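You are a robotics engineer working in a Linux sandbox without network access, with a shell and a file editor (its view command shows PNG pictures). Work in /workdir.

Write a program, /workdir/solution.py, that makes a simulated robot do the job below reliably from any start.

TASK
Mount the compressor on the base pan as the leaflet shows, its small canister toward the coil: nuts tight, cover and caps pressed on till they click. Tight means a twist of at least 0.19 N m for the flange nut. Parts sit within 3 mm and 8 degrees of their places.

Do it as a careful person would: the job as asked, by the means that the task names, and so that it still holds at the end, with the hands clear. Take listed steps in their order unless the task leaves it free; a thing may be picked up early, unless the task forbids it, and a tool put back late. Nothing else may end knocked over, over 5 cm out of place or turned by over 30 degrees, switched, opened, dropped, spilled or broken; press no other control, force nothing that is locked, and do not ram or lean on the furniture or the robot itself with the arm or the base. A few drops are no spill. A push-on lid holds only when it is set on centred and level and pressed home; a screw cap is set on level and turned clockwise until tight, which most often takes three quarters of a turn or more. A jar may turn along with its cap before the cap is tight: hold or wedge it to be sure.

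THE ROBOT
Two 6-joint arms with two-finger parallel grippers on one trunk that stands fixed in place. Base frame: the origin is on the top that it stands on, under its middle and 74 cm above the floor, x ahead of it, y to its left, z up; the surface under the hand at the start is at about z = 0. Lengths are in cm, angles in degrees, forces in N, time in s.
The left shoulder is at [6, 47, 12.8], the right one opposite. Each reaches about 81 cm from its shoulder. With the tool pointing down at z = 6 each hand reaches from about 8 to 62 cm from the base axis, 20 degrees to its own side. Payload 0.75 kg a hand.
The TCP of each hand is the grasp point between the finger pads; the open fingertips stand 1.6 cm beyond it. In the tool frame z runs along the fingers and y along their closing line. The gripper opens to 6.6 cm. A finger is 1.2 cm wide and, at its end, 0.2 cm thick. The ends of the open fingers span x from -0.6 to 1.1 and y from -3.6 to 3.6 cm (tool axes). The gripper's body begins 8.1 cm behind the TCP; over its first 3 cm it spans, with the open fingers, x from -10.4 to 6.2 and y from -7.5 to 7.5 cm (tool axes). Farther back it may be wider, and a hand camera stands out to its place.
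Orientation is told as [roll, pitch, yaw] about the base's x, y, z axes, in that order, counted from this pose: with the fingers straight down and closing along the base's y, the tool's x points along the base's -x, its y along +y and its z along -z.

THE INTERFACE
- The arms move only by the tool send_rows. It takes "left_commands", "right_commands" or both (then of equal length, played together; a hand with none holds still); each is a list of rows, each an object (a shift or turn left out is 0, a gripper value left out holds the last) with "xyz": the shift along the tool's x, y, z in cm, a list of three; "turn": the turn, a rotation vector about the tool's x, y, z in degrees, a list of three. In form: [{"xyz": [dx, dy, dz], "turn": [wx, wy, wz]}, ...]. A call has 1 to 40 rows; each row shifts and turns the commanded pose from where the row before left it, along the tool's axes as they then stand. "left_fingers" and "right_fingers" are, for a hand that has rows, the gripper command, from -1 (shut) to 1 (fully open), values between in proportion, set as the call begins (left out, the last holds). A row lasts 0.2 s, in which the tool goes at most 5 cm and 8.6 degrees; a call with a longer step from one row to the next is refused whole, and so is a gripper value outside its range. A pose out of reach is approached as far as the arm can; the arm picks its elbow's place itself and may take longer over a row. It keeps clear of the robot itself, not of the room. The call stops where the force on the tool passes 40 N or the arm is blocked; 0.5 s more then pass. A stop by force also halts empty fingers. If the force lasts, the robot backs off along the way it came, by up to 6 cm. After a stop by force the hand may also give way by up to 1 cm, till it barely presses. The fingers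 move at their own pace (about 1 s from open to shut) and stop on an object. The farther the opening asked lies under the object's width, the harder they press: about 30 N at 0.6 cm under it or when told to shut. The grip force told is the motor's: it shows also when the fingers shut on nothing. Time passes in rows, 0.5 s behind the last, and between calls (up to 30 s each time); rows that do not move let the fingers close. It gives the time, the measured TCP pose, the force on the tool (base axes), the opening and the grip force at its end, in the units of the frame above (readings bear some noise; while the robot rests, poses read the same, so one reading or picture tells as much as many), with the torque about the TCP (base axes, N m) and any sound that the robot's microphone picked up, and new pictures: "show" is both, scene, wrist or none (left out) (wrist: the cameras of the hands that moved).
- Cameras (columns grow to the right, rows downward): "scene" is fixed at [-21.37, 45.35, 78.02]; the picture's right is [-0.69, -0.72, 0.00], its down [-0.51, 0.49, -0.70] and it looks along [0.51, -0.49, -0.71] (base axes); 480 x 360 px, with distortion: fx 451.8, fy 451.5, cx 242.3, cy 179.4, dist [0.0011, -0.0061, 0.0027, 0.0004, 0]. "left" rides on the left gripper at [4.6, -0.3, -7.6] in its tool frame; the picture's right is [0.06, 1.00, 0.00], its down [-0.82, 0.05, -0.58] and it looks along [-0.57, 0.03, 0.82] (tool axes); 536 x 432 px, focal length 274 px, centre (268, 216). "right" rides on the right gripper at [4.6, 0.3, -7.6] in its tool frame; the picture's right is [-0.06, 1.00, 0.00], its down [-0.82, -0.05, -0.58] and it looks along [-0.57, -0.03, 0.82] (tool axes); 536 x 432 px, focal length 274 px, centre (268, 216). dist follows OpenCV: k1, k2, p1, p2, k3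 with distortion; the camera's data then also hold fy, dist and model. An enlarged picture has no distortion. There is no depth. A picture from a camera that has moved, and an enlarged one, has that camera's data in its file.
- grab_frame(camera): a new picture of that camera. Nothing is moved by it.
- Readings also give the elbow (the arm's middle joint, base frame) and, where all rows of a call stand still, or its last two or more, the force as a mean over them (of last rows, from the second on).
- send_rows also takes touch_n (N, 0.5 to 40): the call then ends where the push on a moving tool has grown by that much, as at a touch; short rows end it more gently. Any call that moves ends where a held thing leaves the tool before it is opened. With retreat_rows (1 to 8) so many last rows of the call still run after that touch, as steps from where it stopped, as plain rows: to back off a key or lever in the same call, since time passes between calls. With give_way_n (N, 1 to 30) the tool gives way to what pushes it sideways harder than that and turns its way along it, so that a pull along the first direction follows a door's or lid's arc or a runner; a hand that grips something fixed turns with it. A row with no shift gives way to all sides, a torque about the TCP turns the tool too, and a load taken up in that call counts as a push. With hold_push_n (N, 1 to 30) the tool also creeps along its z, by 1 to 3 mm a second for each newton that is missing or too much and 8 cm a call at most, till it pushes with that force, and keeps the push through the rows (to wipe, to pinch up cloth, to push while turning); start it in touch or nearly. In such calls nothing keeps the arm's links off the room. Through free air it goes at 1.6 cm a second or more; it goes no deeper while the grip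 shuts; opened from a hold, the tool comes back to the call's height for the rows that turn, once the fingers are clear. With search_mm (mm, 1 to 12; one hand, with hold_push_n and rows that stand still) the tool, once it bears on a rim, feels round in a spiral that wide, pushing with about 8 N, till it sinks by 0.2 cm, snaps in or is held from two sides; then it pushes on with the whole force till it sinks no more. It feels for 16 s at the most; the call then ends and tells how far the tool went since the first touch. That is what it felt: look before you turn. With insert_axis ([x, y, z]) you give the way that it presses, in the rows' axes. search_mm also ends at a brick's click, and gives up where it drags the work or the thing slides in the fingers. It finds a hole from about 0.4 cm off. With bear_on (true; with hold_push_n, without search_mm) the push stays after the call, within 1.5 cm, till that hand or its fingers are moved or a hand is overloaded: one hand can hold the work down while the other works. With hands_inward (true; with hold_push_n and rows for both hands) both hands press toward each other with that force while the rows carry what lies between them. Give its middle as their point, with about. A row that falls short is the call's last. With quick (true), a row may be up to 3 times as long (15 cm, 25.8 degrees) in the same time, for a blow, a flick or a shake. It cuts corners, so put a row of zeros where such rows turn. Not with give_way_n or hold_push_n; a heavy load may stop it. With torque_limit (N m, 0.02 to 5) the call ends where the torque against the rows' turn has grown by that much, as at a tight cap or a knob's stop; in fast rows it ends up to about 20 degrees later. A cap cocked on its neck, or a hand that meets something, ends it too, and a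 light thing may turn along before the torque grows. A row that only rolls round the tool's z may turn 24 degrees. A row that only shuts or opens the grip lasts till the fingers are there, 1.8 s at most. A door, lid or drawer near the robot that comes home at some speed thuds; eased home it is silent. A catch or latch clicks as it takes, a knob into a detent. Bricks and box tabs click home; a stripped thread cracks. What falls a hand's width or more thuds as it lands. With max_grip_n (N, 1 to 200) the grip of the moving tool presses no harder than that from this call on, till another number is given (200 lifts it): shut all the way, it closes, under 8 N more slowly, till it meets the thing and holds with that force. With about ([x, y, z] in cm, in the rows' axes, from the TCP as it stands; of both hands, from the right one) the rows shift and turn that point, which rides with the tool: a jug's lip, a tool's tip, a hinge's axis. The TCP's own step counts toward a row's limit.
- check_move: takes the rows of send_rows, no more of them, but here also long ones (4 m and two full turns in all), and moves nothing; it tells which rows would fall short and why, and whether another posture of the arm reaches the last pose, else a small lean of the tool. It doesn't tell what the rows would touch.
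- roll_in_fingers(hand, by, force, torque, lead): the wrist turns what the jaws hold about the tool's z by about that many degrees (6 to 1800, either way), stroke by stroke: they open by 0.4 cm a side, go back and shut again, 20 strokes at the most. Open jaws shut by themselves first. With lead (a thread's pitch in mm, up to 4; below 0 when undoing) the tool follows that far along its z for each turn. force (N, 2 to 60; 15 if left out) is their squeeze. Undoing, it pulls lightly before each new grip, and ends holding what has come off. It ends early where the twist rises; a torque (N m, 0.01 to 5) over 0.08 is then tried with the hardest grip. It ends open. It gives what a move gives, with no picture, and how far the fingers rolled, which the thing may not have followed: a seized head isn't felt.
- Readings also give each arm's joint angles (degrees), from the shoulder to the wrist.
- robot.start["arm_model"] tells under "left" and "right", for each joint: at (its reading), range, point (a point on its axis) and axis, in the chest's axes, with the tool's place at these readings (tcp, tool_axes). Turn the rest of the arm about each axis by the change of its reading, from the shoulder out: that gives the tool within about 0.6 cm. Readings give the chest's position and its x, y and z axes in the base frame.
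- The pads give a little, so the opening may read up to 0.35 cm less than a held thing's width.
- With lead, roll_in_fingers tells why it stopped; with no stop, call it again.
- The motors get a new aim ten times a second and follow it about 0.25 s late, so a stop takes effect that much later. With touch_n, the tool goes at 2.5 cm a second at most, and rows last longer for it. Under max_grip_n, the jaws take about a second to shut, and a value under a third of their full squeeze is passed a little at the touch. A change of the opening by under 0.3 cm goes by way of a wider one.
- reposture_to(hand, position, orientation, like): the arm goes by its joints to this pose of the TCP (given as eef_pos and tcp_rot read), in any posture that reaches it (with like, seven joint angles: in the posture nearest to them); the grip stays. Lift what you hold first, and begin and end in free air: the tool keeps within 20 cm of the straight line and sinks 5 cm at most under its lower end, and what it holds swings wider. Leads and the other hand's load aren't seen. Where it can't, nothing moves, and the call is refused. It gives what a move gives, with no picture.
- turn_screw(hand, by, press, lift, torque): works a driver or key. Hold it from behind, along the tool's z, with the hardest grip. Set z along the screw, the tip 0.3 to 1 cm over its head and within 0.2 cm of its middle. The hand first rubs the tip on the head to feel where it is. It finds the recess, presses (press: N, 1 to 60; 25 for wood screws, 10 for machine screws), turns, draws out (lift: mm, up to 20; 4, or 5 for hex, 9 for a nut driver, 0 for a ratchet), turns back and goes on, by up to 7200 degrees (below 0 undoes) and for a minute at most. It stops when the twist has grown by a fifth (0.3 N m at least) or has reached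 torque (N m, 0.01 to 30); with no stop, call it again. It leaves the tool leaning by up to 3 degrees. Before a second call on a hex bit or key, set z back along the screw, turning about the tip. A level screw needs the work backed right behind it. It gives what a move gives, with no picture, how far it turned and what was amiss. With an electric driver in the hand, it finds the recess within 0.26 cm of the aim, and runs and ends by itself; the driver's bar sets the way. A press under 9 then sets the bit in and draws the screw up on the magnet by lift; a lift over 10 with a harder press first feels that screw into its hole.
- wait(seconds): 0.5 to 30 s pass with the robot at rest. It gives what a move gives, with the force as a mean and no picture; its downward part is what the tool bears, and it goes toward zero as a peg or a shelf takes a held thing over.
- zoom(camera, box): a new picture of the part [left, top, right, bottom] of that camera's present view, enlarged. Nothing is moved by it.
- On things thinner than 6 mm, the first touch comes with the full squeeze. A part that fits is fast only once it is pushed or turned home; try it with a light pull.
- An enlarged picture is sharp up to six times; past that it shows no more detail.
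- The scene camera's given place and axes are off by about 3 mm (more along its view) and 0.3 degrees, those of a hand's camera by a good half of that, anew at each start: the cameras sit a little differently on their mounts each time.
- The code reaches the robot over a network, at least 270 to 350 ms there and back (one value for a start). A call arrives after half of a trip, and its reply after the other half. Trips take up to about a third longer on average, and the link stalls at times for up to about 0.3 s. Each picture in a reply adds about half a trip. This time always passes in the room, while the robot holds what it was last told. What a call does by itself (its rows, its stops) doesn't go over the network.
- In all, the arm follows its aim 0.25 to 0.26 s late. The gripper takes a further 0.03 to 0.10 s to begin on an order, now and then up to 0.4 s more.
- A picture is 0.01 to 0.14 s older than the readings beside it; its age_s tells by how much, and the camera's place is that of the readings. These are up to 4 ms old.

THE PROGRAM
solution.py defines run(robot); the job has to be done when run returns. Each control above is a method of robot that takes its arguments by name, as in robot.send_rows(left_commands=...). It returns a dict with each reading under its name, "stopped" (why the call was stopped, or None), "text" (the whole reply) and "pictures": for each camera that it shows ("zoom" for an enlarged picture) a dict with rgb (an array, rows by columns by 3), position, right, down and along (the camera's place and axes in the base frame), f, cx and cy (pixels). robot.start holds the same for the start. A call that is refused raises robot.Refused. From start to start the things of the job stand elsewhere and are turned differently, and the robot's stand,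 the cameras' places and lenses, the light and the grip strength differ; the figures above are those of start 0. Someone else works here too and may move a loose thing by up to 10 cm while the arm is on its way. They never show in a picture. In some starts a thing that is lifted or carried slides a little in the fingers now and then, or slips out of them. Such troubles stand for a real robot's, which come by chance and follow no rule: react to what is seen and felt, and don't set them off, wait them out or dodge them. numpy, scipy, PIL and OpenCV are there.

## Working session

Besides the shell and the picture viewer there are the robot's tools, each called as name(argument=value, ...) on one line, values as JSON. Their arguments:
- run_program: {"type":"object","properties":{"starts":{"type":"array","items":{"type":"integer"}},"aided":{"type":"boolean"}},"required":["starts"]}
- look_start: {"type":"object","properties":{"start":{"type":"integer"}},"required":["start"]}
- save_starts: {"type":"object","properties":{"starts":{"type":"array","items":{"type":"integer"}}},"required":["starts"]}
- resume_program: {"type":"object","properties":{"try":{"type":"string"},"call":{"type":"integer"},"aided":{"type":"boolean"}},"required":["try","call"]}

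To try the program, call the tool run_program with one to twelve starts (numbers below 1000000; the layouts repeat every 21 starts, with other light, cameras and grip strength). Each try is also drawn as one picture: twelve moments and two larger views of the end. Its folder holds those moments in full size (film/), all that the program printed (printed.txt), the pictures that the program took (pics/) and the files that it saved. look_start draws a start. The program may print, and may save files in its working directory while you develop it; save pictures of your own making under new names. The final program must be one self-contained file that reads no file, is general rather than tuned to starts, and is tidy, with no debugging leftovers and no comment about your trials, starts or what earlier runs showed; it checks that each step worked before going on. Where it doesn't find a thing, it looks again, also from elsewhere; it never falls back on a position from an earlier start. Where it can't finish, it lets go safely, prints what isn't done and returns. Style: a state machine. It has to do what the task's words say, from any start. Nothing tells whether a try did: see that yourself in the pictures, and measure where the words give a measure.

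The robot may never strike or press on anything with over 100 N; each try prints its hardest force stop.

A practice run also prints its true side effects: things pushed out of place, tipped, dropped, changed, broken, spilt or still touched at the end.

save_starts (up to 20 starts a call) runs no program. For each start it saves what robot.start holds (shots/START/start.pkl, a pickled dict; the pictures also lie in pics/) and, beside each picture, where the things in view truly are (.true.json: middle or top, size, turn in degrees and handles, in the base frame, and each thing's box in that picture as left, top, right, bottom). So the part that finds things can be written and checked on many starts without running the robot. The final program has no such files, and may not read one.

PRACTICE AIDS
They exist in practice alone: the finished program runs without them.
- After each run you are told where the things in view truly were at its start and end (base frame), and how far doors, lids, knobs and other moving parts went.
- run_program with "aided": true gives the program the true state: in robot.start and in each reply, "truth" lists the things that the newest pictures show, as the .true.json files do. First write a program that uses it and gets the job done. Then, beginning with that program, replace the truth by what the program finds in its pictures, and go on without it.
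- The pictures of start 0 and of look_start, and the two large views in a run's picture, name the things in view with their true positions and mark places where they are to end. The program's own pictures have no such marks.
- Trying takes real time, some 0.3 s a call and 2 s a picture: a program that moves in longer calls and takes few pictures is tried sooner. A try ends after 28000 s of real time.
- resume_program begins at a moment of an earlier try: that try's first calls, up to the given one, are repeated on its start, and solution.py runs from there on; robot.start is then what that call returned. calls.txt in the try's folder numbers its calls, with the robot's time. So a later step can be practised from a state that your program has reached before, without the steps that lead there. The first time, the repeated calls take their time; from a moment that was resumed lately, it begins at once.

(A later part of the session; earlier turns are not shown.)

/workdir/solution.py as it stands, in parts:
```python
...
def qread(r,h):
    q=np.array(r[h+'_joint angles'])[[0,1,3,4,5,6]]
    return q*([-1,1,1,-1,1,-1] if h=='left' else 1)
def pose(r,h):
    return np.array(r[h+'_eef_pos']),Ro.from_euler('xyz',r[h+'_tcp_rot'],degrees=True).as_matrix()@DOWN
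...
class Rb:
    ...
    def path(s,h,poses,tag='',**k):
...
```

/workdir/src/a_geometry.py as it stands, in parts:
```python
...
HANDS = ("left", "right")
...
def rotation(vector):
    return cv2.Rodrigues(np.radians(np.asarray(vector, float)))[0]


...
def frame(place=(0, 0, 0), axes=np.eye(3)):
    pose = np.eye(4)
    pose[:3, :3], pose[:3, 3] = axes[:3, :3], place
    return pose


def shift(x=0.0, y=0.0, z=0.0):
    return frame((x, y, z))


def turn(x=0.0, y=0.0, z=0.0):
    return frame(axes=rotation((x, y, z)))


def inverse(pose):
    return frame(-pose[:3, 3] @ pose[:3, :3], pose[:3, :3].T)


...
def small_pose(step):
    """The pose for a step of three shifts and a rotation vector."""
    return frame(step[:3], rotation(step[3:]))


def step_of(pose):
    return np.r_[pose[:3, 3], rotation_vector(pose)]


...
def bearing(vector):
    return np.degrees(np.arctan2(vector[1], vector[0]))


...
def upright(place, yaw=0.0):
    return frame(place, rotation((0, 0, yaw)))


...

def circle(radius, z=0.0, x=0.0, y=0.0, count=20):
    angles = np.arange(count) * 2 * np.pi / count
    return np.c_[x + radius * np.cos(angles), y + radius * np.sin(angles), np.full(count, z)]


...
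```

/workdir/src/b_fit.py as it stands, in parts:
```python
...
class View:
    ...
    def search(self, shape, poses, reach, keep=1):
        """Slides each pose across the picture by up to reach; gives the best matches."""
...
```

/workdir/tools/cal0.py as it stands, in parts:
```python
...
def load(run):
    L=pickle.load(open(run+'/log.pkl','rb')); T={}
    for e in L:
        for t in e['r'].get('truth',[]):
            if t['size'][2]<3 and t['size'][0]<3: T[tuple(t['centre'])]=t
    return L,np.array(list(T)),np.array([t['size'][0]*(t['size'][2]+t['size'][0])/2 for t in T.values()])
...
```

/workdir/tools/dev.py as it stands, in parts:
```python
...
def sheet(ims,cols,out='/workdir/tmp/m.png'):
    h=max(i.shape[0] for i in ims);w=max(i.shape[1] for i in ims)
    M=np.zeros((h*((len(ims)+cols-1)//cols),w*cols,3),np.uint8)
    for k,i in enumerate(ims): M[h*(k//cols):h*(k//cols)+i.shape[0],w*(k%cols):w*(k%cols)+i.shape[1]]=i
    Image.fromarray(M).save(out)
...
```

View /workdir/tmp/m.png

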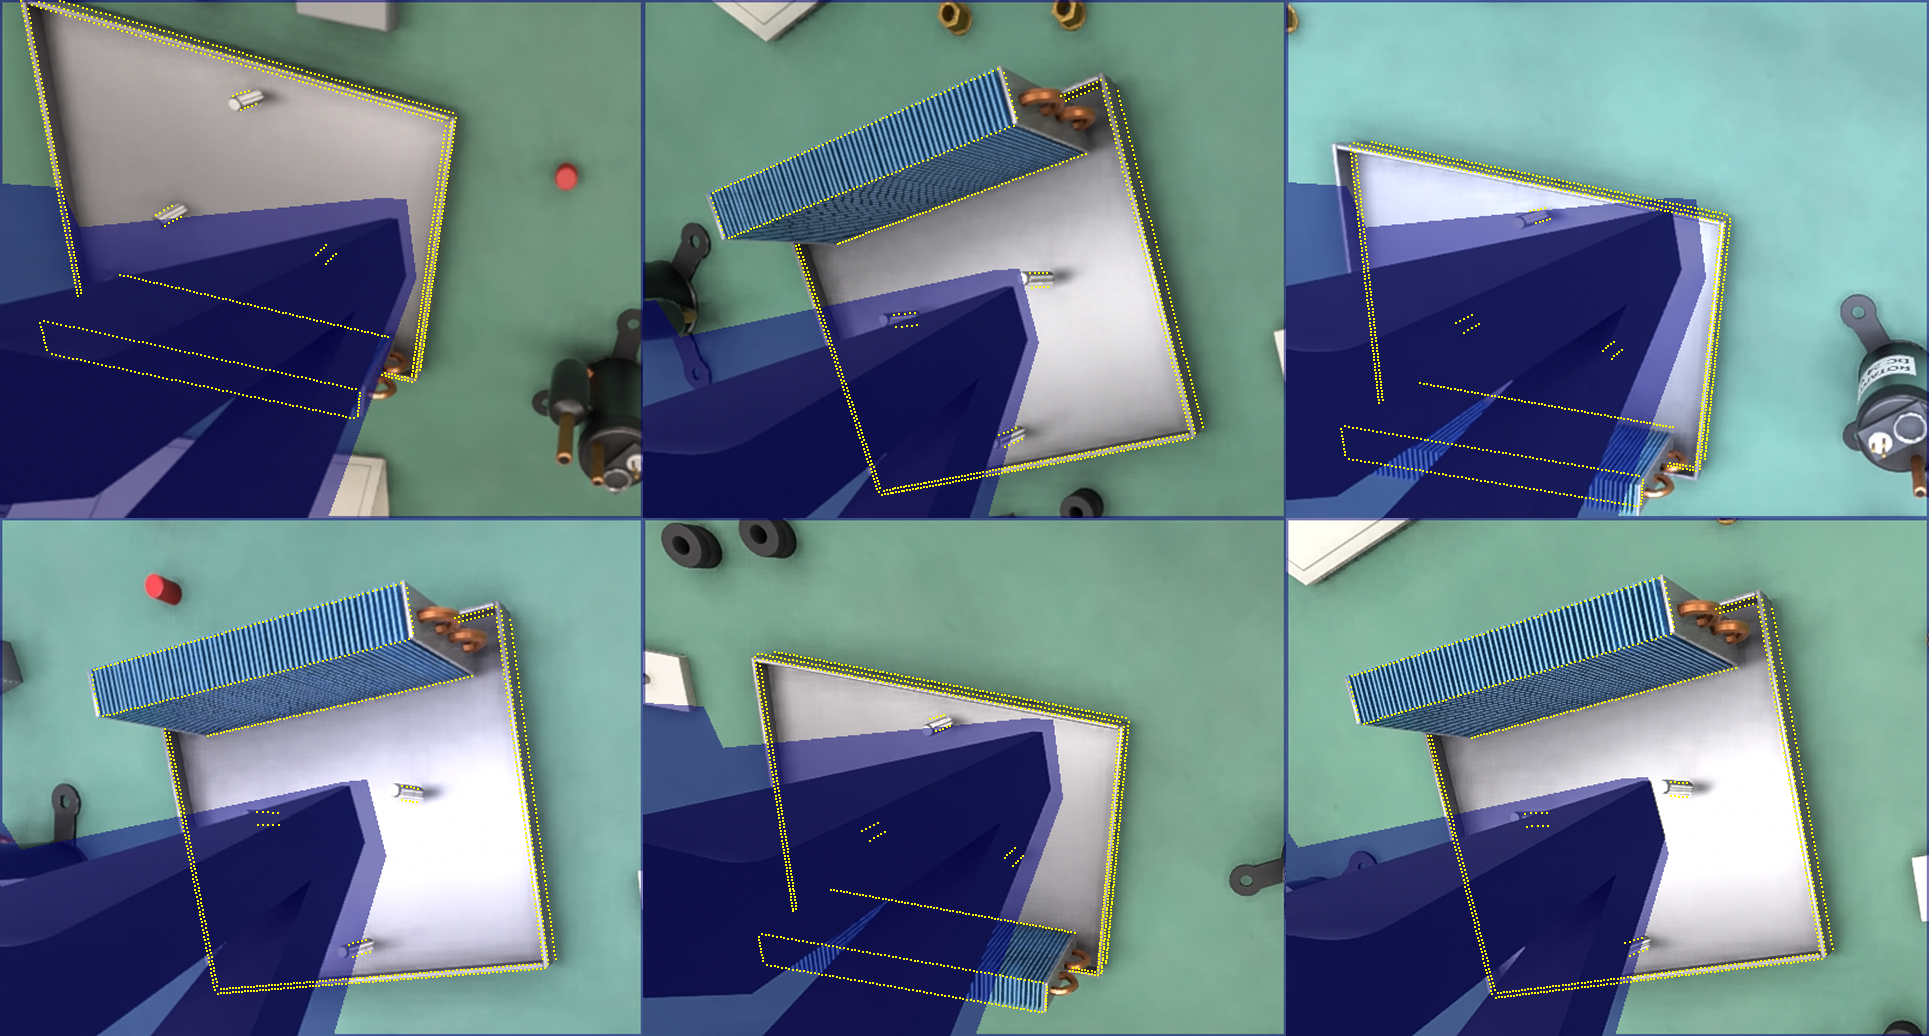

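```bash
cd /workdir && cat > src/d_arm.py <<'EOF'
# ---------------------------------------------------------------- the arms

SHOULDERS = {"left": np.array([6.0, 47.0, 12.76]), "right": np.array([6.0, -47.0, 12.76])}
LINKS = ((0, 0, 0), (0, 0, 0), (6, 0, 30), (0, 0, 30), (0, 0, 0), (0, 0, 0))
JOINT_AXES = (2, 1, 1, 2, 1, 2)
HAND_LENGTH = 19.94
JOINT_RANGE = np.array([[-170, -100, 26, -120, 12, -171], [170, 68, 172, 120, 124, 171]])
# What may be amiss with an arm: its joints' zeros, its stand, its hand, its sag and its sag under a load.
ERROR_SPREAD = np.r_[1.2, 0.6, 0.6, 3.5, 2.5, 3.5, 0.7, 0.7, 0.4, 0.15, 0.15, 0.01,
                     0.06, 0.06, 0.1, 0.2, 0.2, 0.01, 0.2, 0.2, 0.3, 0.3, 0.3, 0.5]


def joint_frames(joints):
    """The frames of the six joints and of the tool, counted from the shoulder."""
    frames = [np.eye(4)]
    for link, axis, angle in zip(LINKS, JOINT_AXES, joints):
        frames.append(frames[-1] @ frame(link, rotation(np.eye(3)[axis] * angle)))
    return frames[1:] + [frames[-1] @ shift(z=HAND_LENGTH)]


def joints_at(tool):
    """The joint angles for a tool pose counted from the shoulder; beyond reach the elbow is straight."""
    wrist = tool[:3, 3] - HAND_LENGTH * tool[:3, 2]
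    upper, lower, crank = np.linalg.norm(LINKS[2]), LINKS[3][2], np.arctan2(LINKS[2][0], LINKS[2][2])
    bend = np.arccos(np.clip((wrist @ wrist - upper ** 2 - lower ** 2) / (2 * upper * lower), -1, 1))
    stoop = np.arctan2(np.hypot(*wrist[:2]), wrist[2]) - np.arctan2(lower * np.sin(bend), upper + lower * np.cos(bend))
    hand = (rotation((0, 0, bearing(wrist))) @ rotation((0, np.degrees(stoop + bend), 0))).T @ tool[:3, :3]
    return np.degrees([np.arctan2(wrist[1], wrist[0]), stoop - crank, bend + crank, np.arctan2(hand[1, 2], hand[0, 2]),
                       np.arccos(np.clip(hand[2, 2], -1, 1)), np.arctan2(hand[2, 1], -hand[2, 0])])


def row_between(start, end):
    step = step_of(inverse(start) @ end)
    return {"xyz": step[:3].tolist(), "turn": step[3:].tolist()}


class Arm:
    """One arm: its readings, its errors as far as they are known, and the slack that friction leaves."""

    def __init__(self, robot, hand):
        self.robot, self.hand, self.shoulder = robot, hand, SHOULDERS[hand]
        self.errors = np.zeros(len(ERROR_SPREAD))
        self.play = np.array([0.3, 0.65, 0.55, 0.25, 0.35, 0.45])
        self.slack = np.zeros(6)
        self.load = 0.0
        self.read(robot.start)
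        self.mount = inverse(frame(self.shoulder) @ joint_frames(self.joints)[-1]) @ camera_of(robot.start["pictures"][hand])

    def read(self, reply):
        roll, pitch, yaw = reply[f"{self.hand}_tcp_rot"]
        place = np.array(reply[f"{self.hand}_eef_pos"]) - self.shoulder
        self.joints = joints_at(upright(place, yaw) @ turn(y=pitch) @ turn(x=roll) @ turn(y=180))
        self.width, self.reply = reply[f"{self.hand}_gripper_width"], reply

    @staticmethod
    def bending(joints, load):
        """How far each joint gives way for a unit of each of the six errors of sag."""
        levers = np.sin(np.radians(np.cumsum(joints[[1, 2, 4]]) + (11, 0, 0)))
        own, borne = np.cumsum((levers * (1, 0.5, 0.15))[::-1])[::-1], np.cumsum(levers[::-1])[::-1] * load
        bending = np.zeros((6, 6))
        bending[[1, 2, 4]] = np.c_[np.diag(own), np.diag(borne)]
        return bending

    def true_frames(self, joints, load):
        stand = frame(self.shoulder) @ small_pose(self.errors[6:12])
        frames = joint_frames(joints + self.errors[:6] + self.bending(joints, load) @ self.errors[18:])
        return [stand @ pose for pose in frames[:-1] + [frames[-1] @ small_pose(self.errors[12:18])]]

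    @property
    def tool(self):
        return self.true_frames(self.joints, self.load)[-1]

    def joints_for(self, tool):
        """The readings at which the tool truly has a pose."""
        stand = frame(self.shoulder) @ small_pose(self.errors[6:12])
        joints = joints_at(inverse(stand) @ tool @ inverse(small_pose(self.errors[12:18]))) - self.errors[:6]
        return joints - self.bending(joints, self.load) @ self.errors[18:]

    def line(self, start, end):
        """The joint angles along a straight line."""
        step = step_of(inverse(start) @ end)
        count = 1 + int(max(np.linalg.norm(step[:3]) / 1.5, np.linalg.norm(step[3:]) / 7))
        return [self.joints_for(start @ small_pose(step * share)) for share in np.linspace(0, 1, count + 1)[1:]]

    def send(self, rows, **options):
        """Sends rows; tells whether all of them ran."""
        for first in range(0, len(rows), 40):
            self.read(self.robot.send_rows(**{f"{self.hand}_commands": rows[first:first + 40]}, **options))
            if self.reply["stopped"] or "out of reach" in self.reply["text"]:
                return False
        return True

    def follow(self, path, pace=3.0, **options):
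        """Goes through joint angles at so many cm a row. Each joint's command leads by its play."""
        start, slack = self.joints, self.slack
        commands = [start + slack]
        for before, after in zip([start] + path, path):
            lead = np.where(np.abs(after - before) > (0.015, 0.015, 0.02, 0.04, 0.04, 0.2),
                            np.sign(after - before) * np.maximum(self.play, np.sign(after - before) * slack), slack)
            if np.abs(lead - slack).max() > 0.1 and pace < 1:
                commands.append(before + lead)
            step = step_of(inverse(joint_frames(commands[-1])[-1]) @ joint_frames(after + lead)[-1])
            count = 1 + int(max(np.linalg.norm(step[:3]) / pace, np.linalg.norm(step[3:]) / 8.3))
            commands += list(np.linspace(commands[-1], after + lead, count + 1)[1:])
            slack = lead
        poses = [joint_frames(command)[-1] for command in commands]
        arrived = self.send([row_between(*pair) for pair in zip(poses, poses[1:])], **options)
        moved = np.abs(self.joints - start) > 0.06
        self.last = dict(start=start, goal=path[-1], end=self.joints, sent=commands[-1] - commands[0], slack=self.slack, lead=slack)
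        self.slack = arrived * np.where(moved, np.sign(slack) * self.play,
                                        np.clip(commands[-1] - self.joints, -2 * self.play, 2 * self.play))
        return arrived

EOF
python3 - <<'EOF'
s=open('/workdir/src/a_geometry.py').read()
s=s.replace('''def circle(radius''','''def camera_of(picture):
    left, _, right = np.linalg.svd(np.array([picture["right"], picture["down"], picture["along"]]).T)
    return frame(picture["position"], left @ right)


def circle(radius''',1)
open('/workdir/src/a_geometry.py','w').write(s)
EOF
cat > exp/e5.py <<'EOF'
import pickle
def run(robot):
    rng=np.random.default_rng(0); log=[]
    try:
        for h,places in [('left',[(28,25,25),(29,0,14)]),('right',[(28,-30,26)])]:
            a=Arm(robot,h)
            for p in places:
                T=frame(p)@turn(y=180)
                a.follow(a.line(a.tool,T))
                for k in range(14):
                    G=shift(*rng.normal(0,1,3))@T if k%2==0 else shift(z=-.6)@G
                    for it in range(4):
                        a.follow(a.line(a.tool,G),pace=.25)
                        log.append(dict(a.last,h=h,p=p,k=k,it=it,err=a.tool[:3,3]-G[:3,3],force=a.reply[h+'_force'],text=a.reply['text']))
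    finally: pickle.dump(log,open('log.pkl','wb'))
EOF
cat src/a_geometry.py src/d_arm.py exp/e5.py > solution.py
cat > tmp/t.py <<'EOF'
exec(open('/workdir/tools/dims.py').read())
class R: pass
for s in range(20):
    r=R(); r.start=pickle.load(open(f'shots/{s}/start.pkl','rb'))
    print(s,[abs(Arm(r,h).joints-lib0.qread(r.start,h)).max().round(2) for h in HANDS],[Arm(r,h).tool[:3,3].round(0) for h in HANDS],step_of(Arm(r,'left').mount).round(2))
EOF
python3 tmp/t.py
```

```text
0 [np.float64(0.12), np.float64(0.03)] [array([30., 29., 30.]), array([ 40., -47.,  20.])] [  4.68  -0.32  -7.65 -28.18 -26.39  83.73]
1 [np.float64(0.21), np.float64(0.15)] [array([38., 33., 27.]), array([29., -1., 22.])] [  4.65  -0.34  -7.68 -28.08 -26.5   83.58]
2 [np.float64(0.07), np.float64(0.21)] [array([34., 25., 26.]), array([29., -1., 22.])] [  4.67  -0.25  -7.67 -28.08 -26.48  83.54]
3 [np.float64(0.08), np.float64(0.12)] [array([37., 42., 26.]), array([ 40., -47.,  20.])] [  4.6   -0.28  -7.66 -28.12 -26.54  83.59]
4 [np.float64(0.08), np.float64(0.1)] [array([31., 29., 32.]), array([35., -4., 22.])] [  4.66  -0.22  -7.67 -28.12 -26.46  83.58]
5 [np.float64(0.15), np.float64(0.2)] [array([35., 29., 23.]), array([29., -0., 22.])] [  4.6   -0.28  -7.69 -28.14 -26.37  83.61]
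6 [np.float64(0.17), np.float64(0.1)] [array([32., 15., 22.]), array([ 34., -10.,  22.])] [  4.59  -0.23  -7.7  -28.   -26.44  83.6 ]
7 [np.float64(0.19), np.float64(0.16)] [array([35., 22., 23.]), array([ 33., -12.,  22.])] [  4.69  -0.27  -7.67 -28.2  -26.32  83.63]
8 [np.float64(0.11), np.float64(0.14)] [array([32., 27., 32.]), array([ 39., -47.,  20.])] [  4.64  -0.32  -7.68 -28.14 -26.38  83.7 ]
9 [np.float64(0.15), np.float64(0.16)] [array([29., 30., 33.]), array([ 39., -47.,  20.])] [  4.61  -0.24  -7.7  -28.09 -26.54  83.7 ]
10 [np.float64(0.14), np.float64(0.08)] [array([37., 20., 23.]), array([34., -8., 22.])] [  4.68  -0.34  -7.67 -28.08 -26.49  83.54]
11 [np.float64(0.18), np.float64(0.05)] [array([36., 21., 23.]), array([34., -8., 22.])] [  4.59  -0.28  -7.68 -27.93 -26.44  83.69]
12 [np.float64(0.13), np.float64(0.27)] [array([31., 28., 29.]), array([29., -0., 22.])] [  4.68  -0.21  -7.69 -28.16 -26.34  83.6 ]
13 [np.float64(0.14), np.float64(0.18)] [array([34., 31., 30.]), array([29.,  0., 22.])] [  4.63  -0.33  -7.71 -28.05 -26.4   83.67]
14 [np.float64(0.13), np.float64(0.04)] [array([29., 30., 35.]), array([29., -3., 22.])] [  4.71  -0.32  -7.7  -28.09 -26.5   83.59]
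15 [np.float64(0.17), np.float64(0.05)] [array([29., 20., 28.]), array([ 34., -10.,  26.])] [  4.69  -0.3   -7.66 -28.03 -26.39  83.71]
16 [np.float64(0.13), np.float64(0.08)] [array([34., 25., 27.]), array([29., -0., 23.])] [  4.62  -0.3   -7.67 -28.25 -26.4   83.59]
17 [np.float64(0.06), np.float64(0.14)] [array([37., 42., 30.]), array([ 39., -47.,  20.])] [  4.68  -0.27  -7.67 -28.05 -26.43  83.69]
18 [np.float64(0.2), np.float64(0.12)] [array([33., 13., 25.]), array([ 36., -21.,  23.])] [  4.59  -0.22  -7.65 -28.1  -26.39  83.68]
19 [np.float64(0.08), np.float64(0.14)] [array([33., 26., 28.]), array([35., -6., 22.])] [  4.65  -0.28  -7.67 -28.2  -26.47  83.71]
```

run_program(starts=[0,1], aided=true)

```text
start 0: the program ran to its end; ended at 282 s after 171 calls; force stops 0; side effects: none; picture: runs/009_start0/film.png
truly, at the start (base frame, cm): compressor middle [38.5, 27.5, 6.4], turned 152.0 degrees; rubber grommet middle [27.0, -42.8, 0.8], turned 110.0 degrees; rubber grommet middle [17.5, -2.9, 0.8], turned -34.0 degrees; rubber grommet middle [18.1, -37.2, 0.8], turned -156.0 degrees; overload protector middle [5.7, 9.2, 0.7], turned -12.0 degrees; flange nut middle [31.7, -24.2, 0.5], turned -59.0 degrees; flange nut middle [47.3, -3.6, 0.5], turned -6.0 degrees; terminal cover middle [16.1, 5.2, 1.2], turned 95.0 degrees; red pipe cap middle [22.9, 19.3, 0.8], turned -128.0 degrees; blue pipe cap middle [23.7, 32.9, 0.8], turned 119.0 degrees; nut driver middle [33.0, -39.0, 9.3], turned -90.0 degrees; base pan middle [31.0, 0.0, 3.9], turned -90.0 degrees
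truly, at the end (base frame, cm): compressor middle [38.5, 27.5, 6.4], turned 152.0 degrees; rubber grommet middle [27.0, -42.8, 0.8], turned 110.0 degrees; rubber grommet middle [17.5, -2.9, 0.8], turned -34.0 degrees; rubber grommet middle [18.1, -37.2, 0.8], turned -156.0 degrees; overload protector middle [5.7, 9.2, 0.7], turned -12.0 degrees; flange nut middle [31.7, -24.2, 0.5], turned -59.0 degrees; flange nut middle [47.3, -3.6, 0.5], turned -6.0 degrees; terminal cover middle [16.1, 5.2, 1.2], turned 95.0 degrees; red pipe cap middle [22.9, 19.3, 0.8], turned -128.0 degrees; base pan middle [31.0, 0.0, 3.9], turned -90.0 degrees; nut driver middle [33.0, -39.0, 9.3], turned -90.0 degrees; leaflet middle [63.0, -9.7, 13.3], turned -82.0 degrees

start 1: the program ran to its end; ended at 269 s after 172 calls; force stops 0; side effects: none; picture: runs/009_start1/film.png
truly, at the start (base frame, cm): compressor middle [29.8, 25.1, 6.4], turned -49.0 degrees; rubber grommet middle [30.0, -28.4, 0.8], turned 36.0 degrees; rubber grommet middle [8.8, -3.0, 0.8], turned -43.0 degrees; rubber grommet middle [16.6, -24.7, 0.8], turned -34.0 degrees; overload protector middle [36.2, 38.0, 0.7], turned -98.0 degrees; flange nut middle [14.6, -15.2, 0.5], turned -160.0 degrees; flange nut middle [13.8, -33.0, 0.5], turned 160.0 degrees; flange nut middle [37.9, -21.7, 0.5], turned 175.0 degrees; terminal cover middle [45.6, 28.0, 1.2], turned 99.0 degrees; red pipe cap middle [47.2, 10.7, 0.8], turned -160.0 degrees; blue pipe cap middle [44.8, 36.4, 0.8], turned -168.0 degrees; base pan middle [31.0, 0.0, 3.9], turned -90.0 degrees; leaflet middle [64.1, -7.9, 13.3], turned -84.0 degrees; nut driver middle [33.0, -39.0, 9.3], turned -90.0 degrees
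truly, at the end (base frame, cm): compressor middle [29.8, 25.1, 6.4], turned -49.0 degrees; rubber grommet middle [30.0, -28.4, 0.8], turned 36.0 degrees; rubber grommet middle [8.8, -3.0, 0.8], turned -43.0 degrees; rubber grommet middle [16.6, -24.7, 0.8], turned -34.0 degrees; overload protector middle [36.2, 38.0, 0.7], turned -98.0 degrees; flange nut middle [14.6, -15.2, 0.5], turned -160.0 degrees; flange nut middle [13.8, -33.0, 0.5], turned 160.0 degrees; flange nut middle [37.9, -21.7, 0.5], turned 175.0 degrees; terminal cover middle [45.6, 28.0, 1.2], turned 99.0 degrees; red pipe cap middle [47.2, 10.7, 0.8], turned -160.0 degrees; blue pipe cap middle [44.8, 36.4, 0.8], turned -168.0 degrees; nut driver middle [33.0, -39.0, 9.3], turned -90.0 degrees; base pan middle [31.0, 0.0, 3.9], turned -90.0 degrees; leaflet middle [64.1, -7.9, 13.3], turned -84.0 degrees
```

```bash
cd /workdir && cat > tmp/t.py <<'EOF'
exec(open('/workdir/tools/dims.py').read())
np.set_printoptions(formatter={'float':lambda x:f'{x:5.2f}'})
for s in (0,1):
    L=pickle.load(open(f'runs/009_start{s}/log.pkl','rb'))
    for p in sorted({e['p'] for e in L}):
        print(s,p,[np.sqrt(np.mean([e['err']**2 for e in L if e['p']==p and e['it']==it],0)) for it in range(4)])
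L=pickle.load(open(f'runs/009_start0/log.pkl','rb'))
for e in L[56:88]: print(e['k'],e['it'],'want',e['goal']-e['start'],'sent',e['sent'],'got',e['end']-e['start'],e['err'])
EOF
python3 tmp/t.py
```

```text
0 (28, -30, 26) [array([ 0.12,  0.10,  0.23]), array([ 0.12,  0.11,  0.26]), array([ 0.14,  0.13,  0.31]), array([ 0.17,  0.16,  0.34])]
0 (28, 25, 25) [array([ 0.11,  0.16,  0.21]), array([ 0.17,  0.13,  0.24]), array([ 0.16,  0.12,  0.22]), array([ 0.15,  0.17,  0.21])]
0 (29, 0, 14) [array([ 0.10,  0.12,  0.18]), array([ 0.10,  0.18,  0.25]), array([ 0.12,  0.21,  0.29]), array([ 0.11,  0.17,  0.24])]
1 (28, -30, 26) [array([ 0.19,  0.09,  0.22]), array([ 0.19,  0.07,  0.24]), array([ 0.21,  0.11,  0.24]), array([ 0.23,  0.11,  0.27])]
1 (28, 25, 25) [array([ 0.13,  0.15,  0.18]), array([ 0.17,  0.17,  0.23]), array([ 0.14,  0.16,  0.24]), array([ 0.18,  0.15,  0.22])]
1 (29, 0, 14) [array([ 1.03, 11.26,  4.45]), array([ 1.03, 11.25,  4.45]), array([ 1.03, 11.25,  4.45]), array([ 1.02, 11.25,  4.45])]
0 0 want [ 0.84  2.33 -5.78 -0.75  2.60  1.23] sent [ 1.44  2.33 -5.78 -1.25  2.60  2.13] got [ 0.69  2.75 -6.69 -1.02  3.44  1.16] [-0.21 -0.10  0.08]
0 1 want [ 0.15 -0.42  0.91  0.27 -0.84  0.07] sent [ 0.15 -1.72  2.01  0.77 -1.54  0.07] got [ 0.22 -0.11  1.03  0.40 -1.47  0.35] [ 0.18 -0.11 -0.36]
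0 2 want [-0.07 -0.32 -0.12 -0.13  0.62 -0.28] sent [-0.67 -0.32 -1.22 -0.63  1.32 -1.18] got [-0.04 -0.60  0.00 -0.49  0.51 -0.57] [-0.09 -0.03  0.20]
0 3 want [-0.03  0.28 -0.12  0.36  0.11  0.29] sent [-0.03  1.58 -0.12  0.86  0.11  1.19] got [-0.07 -0.05  0.06  0.85 -0.10  0.39] [ 0.12  0.06  0.22]
1 0 want [ 0.04  0.22  1.17 -0.49 -1.03 -0.10] sent [ 0.64  0.22  2.57 -0.99 -1.73 -0.10] got [ 0.02  0.12  2.02 -0.89 -1.46  0.17] [-0.20  0.05 -0.35]
1 1 want [ 0.02  0.10 -0.86  0.40  0.44 -0.27] sent [ 0.02  0.10 -1.96  0.90  1.14 -1.17] got [ 0.04  0.31 -1.45  0.67  1.36 -0.53] [ 0.04  0.17  0.12]
1 2 want [-0.02 -0.20  0.59 -0.27 -0.92  0.26] sent [-0.62 -1.50  1.69 -0.77 -1.62  1.16] got [ 0.03  0.04  0.85 -0.58 -1.37  0.40] [-0.02 -0.09 -0.36]
1 3 want [-0.05 -0.24 -0.26  0.31  0.45 -0.14] sent [-0.05 -0.24 -1.36  0.81  1.15 -0.14] got [ 0.01 -0.19 -0.33  0.54  0.69  0.03] [ 0.09  0.12 -0.01]
2 0 want [-0.13 -2.68  5.67 -0.23 -3.21 -0.24] sent [-0.13 -2.68  6.77 -0.73 -3.91 -0.97] got [-0.20 -2.78  5.74 -0.32 -3.59 -0.41] [-0.03 -0.13  0.05]
2 1 want [ 0.06  0.10 -0.07  0.09  0.38  0.16] sent [ 0.66  1.40 -1.17  0.59  1.08  0.16] got [-0.01  0.03  0.00  0.31  0.37 -0.01] [-0.00  0.03  0.02]
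2 2 want [ 0.08  0.07 -0.08 -0.22  0.01  0.18] sent [ 0.08  0.07 -0.08 -0.72  0.01  0.18] got [ 0.14  0.07 -0.48 -0.58  0.82  0.04] [-0.12  0.10  0.21]
2 3 want [-0.06  0.00  0.40  0.36 -0.81  0.14] sent [-0.66  0.00  1.50  0.86 -1.51  0.14] got [ 0.01 -0.01  0.83  0.53 -1.77  0.01] [ 0.20 -0.10 -0.22]
3 0 want [-0.07  0.03  0.67 -0.18 -0.17  0.13] sent [-0.07  0.03  0.67 -0.68 -0.17  0.13] got [-0.12  0.06  0.84 -0.31 -0.41 -0.02] [-0.07 -0.06 -0.12]
3 1 want [ 0.05 -0.03 -0.17  0.13  0.24  0.15] sent [ 0.65 -1.33 -1.27  0.63  0.94  0.15] got [ 0.07 -0.05 -0.54  0.36  1.08  0.07] [ 0.02  0.19  0.21]
3 2 want [-0.02  0.02  0.37 -0.23 -0.84  0.08] sent [-0.62  1.30  1.47 -0.73 -1.54  0.08] got [-0.06 -0.06  0.56 -0.54 -1.12  0.05] [-0.11 -0.09 -0.03]
3 3 want [ 0.04  0.08 -0.19  0.31  0.29  0.03] sent [ 0.60  0.08 -1.29  0.81  0.99  0.03] got [ 0.09  0.11 -0.79  0.49  0.99  0.08] [ 0.09  0.08  0.28]
4 0 want [-2.11 -0.89 -0.90 -0.18  1.65 -2.11] sent [-2.71 -2.19 -0.90 -0.68  1.65 -3.01] got [-2.16 -0.87 -0.86 -0.26  1.42 -2.36] [-0.04 -0.09 -0.03]
4 1 want [ 0.05 -0.01 -0.04  0.08  0.23  0.25] sent [ 0.65 -0.01 -0.04  0.58  0.23  1.15] got [ 0.07 -0.03 -0.12  0.27  0.02  0.58] [ 0.12 -0.05  0.06]
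4 2 want [-0.03  0.02  0.08 -0.19  0.21 -0.33] sent [-0.63  1.30  1.18 -0.69  0.21 -1.23] got [-0.06 -0.04  0.96 -0.34  0.02 -0.47] [-0.18  0.18 -0.40]
4 3 want [ 0.04  0.07 -0.88  0.15  0.19  0.14] sent [ 0.64  0.07 -1.98  0.65  0.19  0.14] got [ 0.06  0.06 -1.51  0.43  0.70 -0.43] [ 0.12  0.02  0.33]
5 0 want [-0.02 -0.01  1.79 -0.27 -1.66  0.57] sent [-0.62 -0.01  2.89 -0.77 -2.36  1.47] got [-0.06 -0.02  1.76 -0.49 -2.06  0.84] [-0.03 -0.18  0.03]
5 1 want [ 0.03  0.01  0.04  0.21  0.41 -0.27] sent [ 0.60  0.01  0.04  0.71  1.11 -1.17] got [ 0.01  0.10  0.56  0.42  0.46 -0.29] [-0.04  0.21 -0.36]
5 2 want [ 0.02 -0.09 -0.53 -0.20 -0.06  0.02] sent [ 0.02 -1.39 -1.63 -0.70 -0.76  0.02] got [ 0.04 -0.11 -0.94 -0.40 -0.53 -0.06] [ 0.08 -0.30  0.23]
5 3 want [-0.02  0.01  0.41  0.20  0.48  0.08] sent [-0.62  0.01  1.51  0.70  1.18  0.08] got [-0.01 -0.15  0.74  0.45  0.86 -0.01] [-0.02  0.27 -0.02]
6 0 want [ 0.02 -0.55  0.49 -0.25 -0.49  0.12] sent [ 0.63 -0.55  0.49 -0.75 -1.19  0.12] got [ 0.00 -0.07  0.10 -0.48 -0.58  0.00] [-0.01 -0.20 -0.23]
6 1 want [ 0.02 -0.48  0.39  0.22  0.10  0.12] sent [ 0.02 -0.48  0.39  0.72  0.80  0.12] got [ 0.12 -0.99  1.10  0.53  0.32  0.12] [ 0.04  0.39  0.10]
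6 2 want [-0.11  0.52 -0.71 -0.30 -0.22 -0.00] sent [-0.71  1.82 -1.81 -0.80 -0.92 -0.00] got [-0.31  0.56 -1.29 -0.63 -0.63 -0.01] [-0.13 -0.44  0.27]
6 3 want [ 0.21 -0.04  0.58  0.33  0.41  0.00] sent [ 0.81 -1.34  1.68  0.83  1.11  0.00] got [ 0.26 -0.06  1.08  0.58  0.48 -0.04] [ 0.04  0.24 -0.24]
7 0 want [-0.05  0.05  0.60 -0.25 -1.19  0.05] sent [-0.65  1.35  0.60 -0.75 -1.89  0.05] got [-0.02  0.40  0.27 -0.57 -1.18 -0.01] [-0.02 -0.14 -0.15]
7 1 want [-0.03 -0.36  0.33  0.31 -0.01  0.06] sent [-0.03 -1.66  0.33  0.81 -0.01  0.06] got [-0.03 -0.22  0.03  0.63 -0.11  0.06] [ 0.17 -0.08  0.03]
7 2 want [-0.01 -0.14  0.30 -0.32  0.10 -0.00] sent [-0.01 -0.14  0.30 -0.82  0.80 -0.00] got [-0.04 -0.40  0.48 -0.56  0.62 -0.02] [-0.20  0.18  0.14]
7 3 want [ 0.03  0.26 -0.18  0.24 -0.52  0.02] sent [ 0.64  1.56 -1.28  0.74 -1.22  0.02] got [ 0.07  0.10 -0.60  0.40 -1.00  0.16] [ 0.22 -0.25  0.37]
```

```bash
cd /workdir && cat > exp/e6.py <<'EOF'
import pickle
def run(robot):
    rng=np.random.default_rng(0); log=[]
    try:
        h='left'; a=Arm(robot,h); C=[frame(joint_frames(a.joints)[-1][:3,3])@turn(y=180)]
        def go(q,n,tag,**k):
            P=[C[0]]+[joint_frames(x)[-1] for x in np.linspace(joints_at(C[0]),q,n+1)[1:]]
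            a.send([row_between(*p) for p in zip(P,P[1:])],**k); C[0]=P[-1]
            log.append(dict(tag=tag,cmd=q,q=a.joints,force=a.reply[h+'_force'],text=a.reply['text'],t=a.reply['time_s']))
        q=joints_at(frame(np.array([29,5,16])-a.shoulder)@turn(y=180)); go(q,12,'go')
        for j,st in [(1,.2),(2,.15),(4,.1),(0,.1),(3,.1)]:
            for s in [1]*10+[-1]*20+[1]*10:
                q=q+np.eye(6)[j]*st*s; go(q,1,f'j{j}')
        for k in range(6): go(q,3,'zero')
        for k in range(60): go(q+rng.normal(0,1,6)*[.4,.8,.8,.4,.6,.5],4,'rand')
    finally: pickle.dump(log,open('log.pkl','wb'))
EOF
cat src/a_geometry.py src/d_arm.py exp/e6.py > solution.py; python3 -c "import matplotlib; print(matplotlib.__version__)"
```

```text
Traceback (most recent call last):
  File "<string>", line 1, in <module>
    import matplotlib; print(matplotlib.__version__)
    ^^^^^^^^^^^^^^^^^
ModuleNotFoundError: No module named 'matplotlib'
```

run_program(starts=[0], aided=true)

```text
start 0: the program ran to its end; ended at 327 s after 267 calls; force stops 0; side effects: none; picture: runs/010_start0/film.png
truly, at the start (base frame, cm): compressor middle [38.5, 27.5, 6.4], turned 152.0 degrees; rubber grommet middle [27.0, -42.8, 0.8], turned 110.0 degrees; rubber grommet middle [17.5, -2.9, 0.8], turned -34.0 degrees; rubber grommet middle [18.1, -37.2, 0.8], turned -156.0 degrees; overload protector middle [5.7, 9.2, 0.7], turned -12.0 degrees; flange nut middle [31.7, -24.2, 0.5], turned -59.0 degrees; flange nut middle [47.3, -3.6, 0.5], turned -6.0 degrees; terminal cover middle [16.1, 5.2, 1.2], turned 95.0 degrees; red pipe cap middle [22.9, 19.3, 0.8], turned -128.0 degrees; blue pipe cap middle [23.7, 32.9, 0.8], turned 119.0 degrees; nut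 driver middle [33.0, -39.0, 9.3], turned -90.0 degrees; base pan middle [31.0, 0.0, 3.9], turned -90.0 degrees
truly, at the end (base frame, cm): compressor middle [38.5, 27.5, 6.4], turned 152.0 degrees; rubber grommet middle [27.0, -42.8, 0.8], turned 110.0 degrees; rubber grommet middle [17.5, -2.9, 0.8], turned -34.0 degrees; rubber grommet middle [18.1, -37.2, 0.8], turned -156.0 degrees; overload protector middle [5.7, 9.2, 0.7], turned -12.0 degrees; flange nut middle [31.7, -24.2, 0.5], turned -59.0 degrees; flange nut middle [47.3, -3.6, 0.5], turned -6.0 degrees; terminal cover middle [16.1, 5.2, 1.2], turned 95.0 degrees; red pipe cap middle [22.9, 19.3, 0.8], turned -128.0 degrees; blue pipe cap middle [23.7, 32.9, 0.8], turned 119.0 degrees; nut driver middle [33.0, -39.0, 9.3], turned -90.0 degrees; base pan middle [31.0, 0.0, 3.9], turned -90.0 degrees; leaflet middle [63.0, -9.7, 13.3], turned -82.0 degrees
```

```bash
cd /workdir && cat >> tools/dev.py <<'EOF'
def plot(series,w=1500,h=170,title=''):
    im=np.full((h,w,3),255,np.uint8); lo=min(np.min(s) for s in series); hi=max(np.max(s) for s in series)+1e-9
    for s,c in zip(series,[(200,0,0),(0,0,220),(0,150,0),(0,0,0)]):
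        P=np.c_[np.linspace(5,w-5,len(s)),h-6-(np.array(s)-lo)/(hi-lo)*(h-12)].round().astype(np.int32); cv2.polylines(im,[P],False,c,1,cv2.LINE_AA)
        for p in P: cv2.circle(im,tuple(p),1,c,-1)
    cv2.putText(im,f'{title} {lo:.2f}..{hi:.2f}',(3,14),0,.45,(0,0,0),1,cv2.LINE_AA); im[-1]=0
    return im
EOF
cat > tmp/t.py <<'EOF'
exec(open('/workdir/tools/dims.py').read())
L=pickle.load(open(f'runs/010_start0/log.pkl','rb'))
C=np.array([e['cmd'] for e in L]); Q=np.array([e['q'] for e in L])
sheet([plot([C[:,j]-C[0,j],Q[:,j]-C[0,j]],title=f'j{j}') for j in range(6)],1)
print(L[5]['text'])
EOF
python3 tmp/t.py
```

```text
time_s: 8.4
left_eef_pos: [28.94, 5.33, 14.88]
left_tcp_rot: [2.1, 1.2, -0.3]
left_force: [-3.0, 5.5, -1.1]
left_torque: [0.06, 0.05, -0.1]
left_gripper_width: 6.62
left_grip_force: 0.1
left_joint angles: [61.1, 26.0, 0.0, 68.4, 0.1, 88.1, 60.8]
left_elbow: [14.91, 30.76, 36.9]
right_eef_pos: [39.53, -46.98, 20.24]
right_tcp_rot: [-0.1, 1.0, 0.4]
right_force: [-0.7, -0.8, -0.7]
right_torque: [0.01, -0.06, 0.03]
right_gripper_width: 6.61
right_grip_force: 0.0
right_joint angles: [0.1, -3.6, 0.0, 99.2, -0.1, 85.5, -0.3]
right_elbow: [9.96, -47.12, 43.08]
left joints allow a turn about the tool's z of: [230.0, -110.0]
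chest position: [-0.01, 0.02, 12.8]
chest axes: [[1.0, 0.0, 0.0], [0.0, 1.0, 0.0], [0.0, 0.0, 1.0]]
```

View /workdir/tmp/m.png

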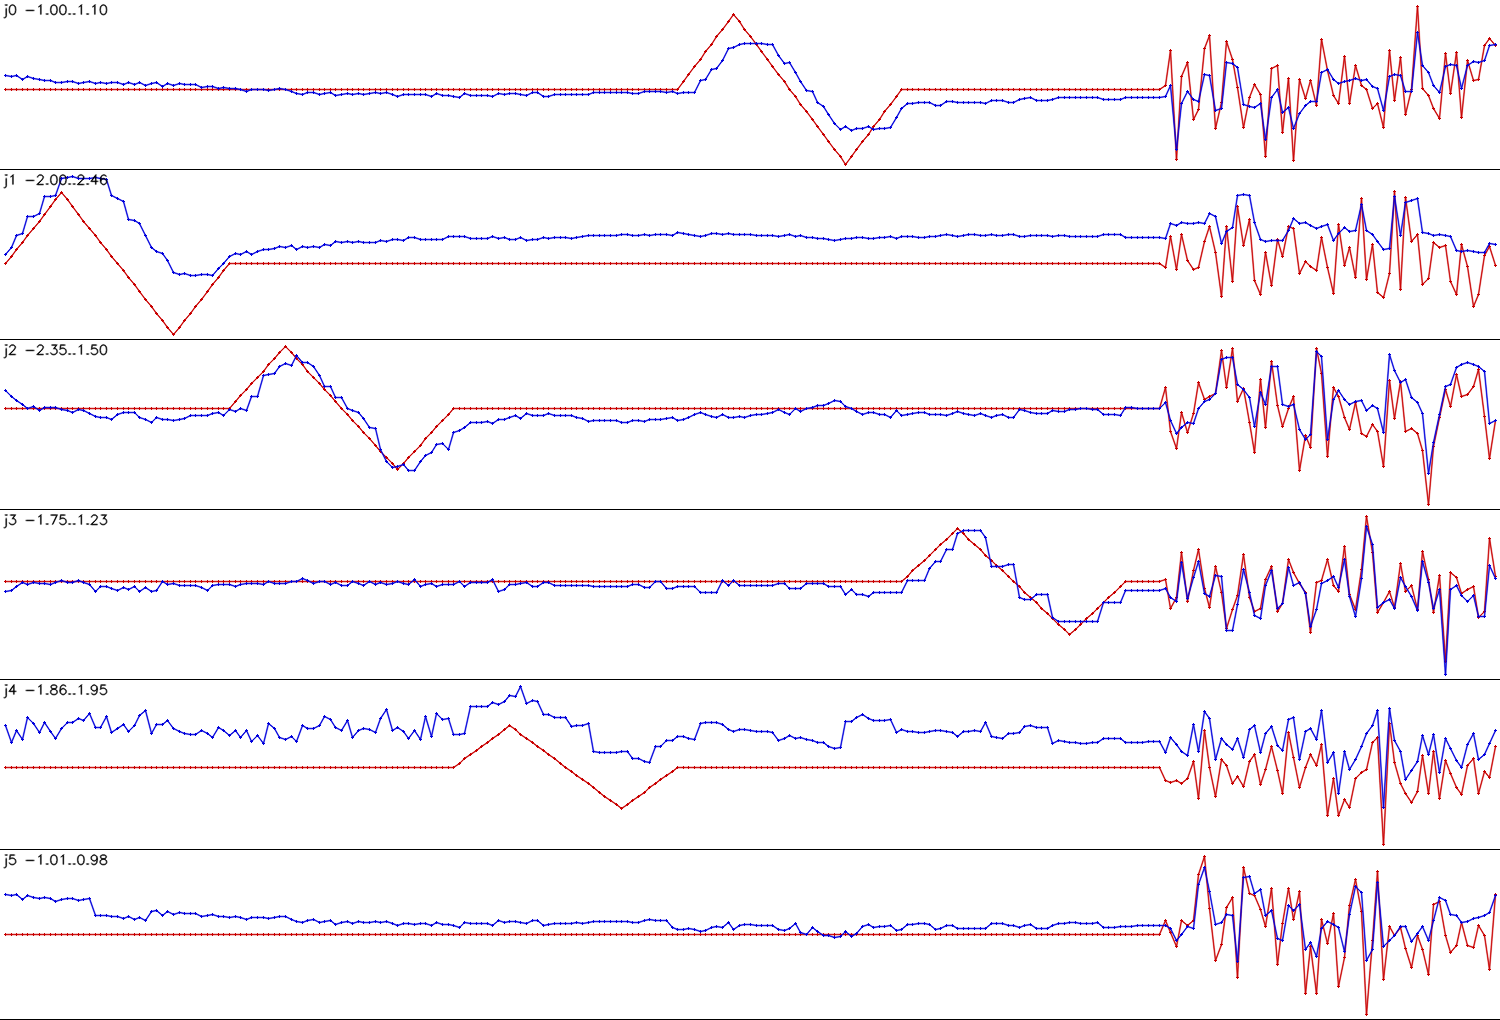

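```bash
cd /workdir && cat > tmp/t.py <<'EOF'
exec(open('/workdir/tools/dims.py').read())
import re
L=pickle.load(open(f'runs/010_start0/log.pkl','rb'))
C=np.array([e['cmd'] for e in L]); Q=np.array([e['q'] for e in L]); T=[]
for e in L:
    F=joint_frames(e['q']); t=np.array(eval(re.search(r'left_torque: (.*)',e['text'])[1]))
    T.append([F[j][:3,JOINT_AXES[j]]@(np.cross(F[6][:3,3]-F[j][:3,3],e['force'])/100+t) for j in range(6)])
T=np.array(T); ims=[]
for j in range(6):
    k=np.polyfit((Q-C)[:,j],T[:,j],1); r=T[:,j]-np.polyval(k,(Q-C)[:,j]); print(j,k,r.std(),r.std()/k[0], 'zero rows',T[201:207,j].std())
    ims.append(plot([T[:,j],np.polyval(k,(Q-C)[:,j])],title=f'j{j}'))
sheet(ims,1)
P=np.array([joint_frames(q)[-1][:3,3] for q in Q]); Pc=np.array([joint_frames(q)[-1][:3,3] for q in C])
print(np.c_[Pc[160:200]+SHOULDERS['left'],P[160:200]+SHOULDERS['left'],Q[160:200,3]])
EOF
python3 tmp/t.py
```

```text
0 [0.699 0.027] 0.2452184040652549 0.35072031353688 zero rows 0.1775248682735902
1 [ 0.572 -0.363] 0.7598493628232337 1.3282469331510847 zero rows 0.13679307852548755
2 [2.483 0.182] 1.3964722467037738 0.5623767616346057 zero rows 0.09033295670717106
3 [0.115 0.017] 0.12447024762434607 1.0818986316118897 zero rows 0.0706896552361513
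4 [ 1.934 -1.607] 0.9930990529510512 0.513499865156812 zero rows 0.07901401059398645
5 [ 0.215 -0.024] 0.042595406558078974 0.198259284893093 zero rows 0.02079789577280076
[[29.     5.    16.    28.65   5.04  15.46  -0.212]
 [29.03   5.017 16.    28.77   5.11  15.45   0.014]
 [29.061  5.033 16.    28.77   5.11  15.44   0.014]
 [29.091  5.05  16.    28.78   5.12  15.44   0.014]
 [29.122  5.067 16.    28.78   5.12  15.43   0.014]
 [29.152  5.083 16.001 28.85   5.15  15.45   0.237]
 [29.183  5.1   16.001 28.85   5.16  15.44   0.372]
 [29.213  5.117 16.001 28.86   5.16  15.43   0.372]
 [29.244  5.133 16.002 28.97   5.2   15.42   0.597]
 [29.274  5.15  16.002 28.97   5.21  15.41   0.597]
 [29.305  5.167 16.003 29.06   5.25  15.4    0.908]
 [29.274  5.15  16.002 29.06   5.27  15.41   0.956]
 [29.244  5.133 16.002 29.07   5.27  15.41   0.956]
 [29.213  5.117 16.001 29.07   5.26  15.41   0.956]
 [29.183  5.1   16.001 29.06   5.27  15.41   0.956]
 [29.152  5.083 16.001 28.99   5.3   15.43   0.829]
 [29.122  5.067 16.    28.91   5.1   15.44   0.277]
 [29.091  5.05  16.    28.91   5.11  15.43   0.277]
 [29.061  5.033 16.    28.91   5.11  15.42   0.277]
 [29.03   5.017 16.    28.9    5.12  15.42   0.325]
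 [29.     5.    16.    28.9    5.12  15.42   0.325]
 [28.97   4.983 16.    28.7    5.1   15.4   -0.299]
 [28.939  4.967 16.    28.68   5.14  15.41  -0.338]
 [28.909  4.95  16.    28.69   5.13  15.41  -0.338]
 [28.878  4.933 16.    28.7    5.11  15.41  -0.251]
 [28.848  4.917 16.001 28.7    5.11  15.41  -0.251]
 [28.817  4.9   16.001 28.7    5.11  15.41  -0.251]
 [28.787  4.883 16.001 28.63   4.96  15.4   -0.667]
 [28.756  4.866 16.002 28.62   4.96  15.4   -0.754]
 [28.726  4.85  16.002 28.62   4.96  15.39  -0.754]
 [28.695  4.833 16.003 28.62   4.97  15.39  -0.754]
 [28.726  4.85  16.002 28.62   4.97  15.38  -0.754]
 [28.756  4.866 16.002 28.61   4.97  15.38  -0.754]
 [28.787  4.883 16.001 28.61   4.97  15.38  -0.754]
 [28.817  4.9   16.001 28.61   4.97  15.39  -0.754]
 [28.848  4.917 16.001 28.62   4.97  15.39  -0.754]
 [28.878  4.933 16.    28.71   5.    15.4   -0.396]
 [28.909  4.95  16.    28.71   5.    15.4   -0.396]
 [28.939  4.967 16.    28.71   5.    15.4   -0.396]
 [28.97   4.983 16.    28.72   5.    15.4   -0.395]]
```

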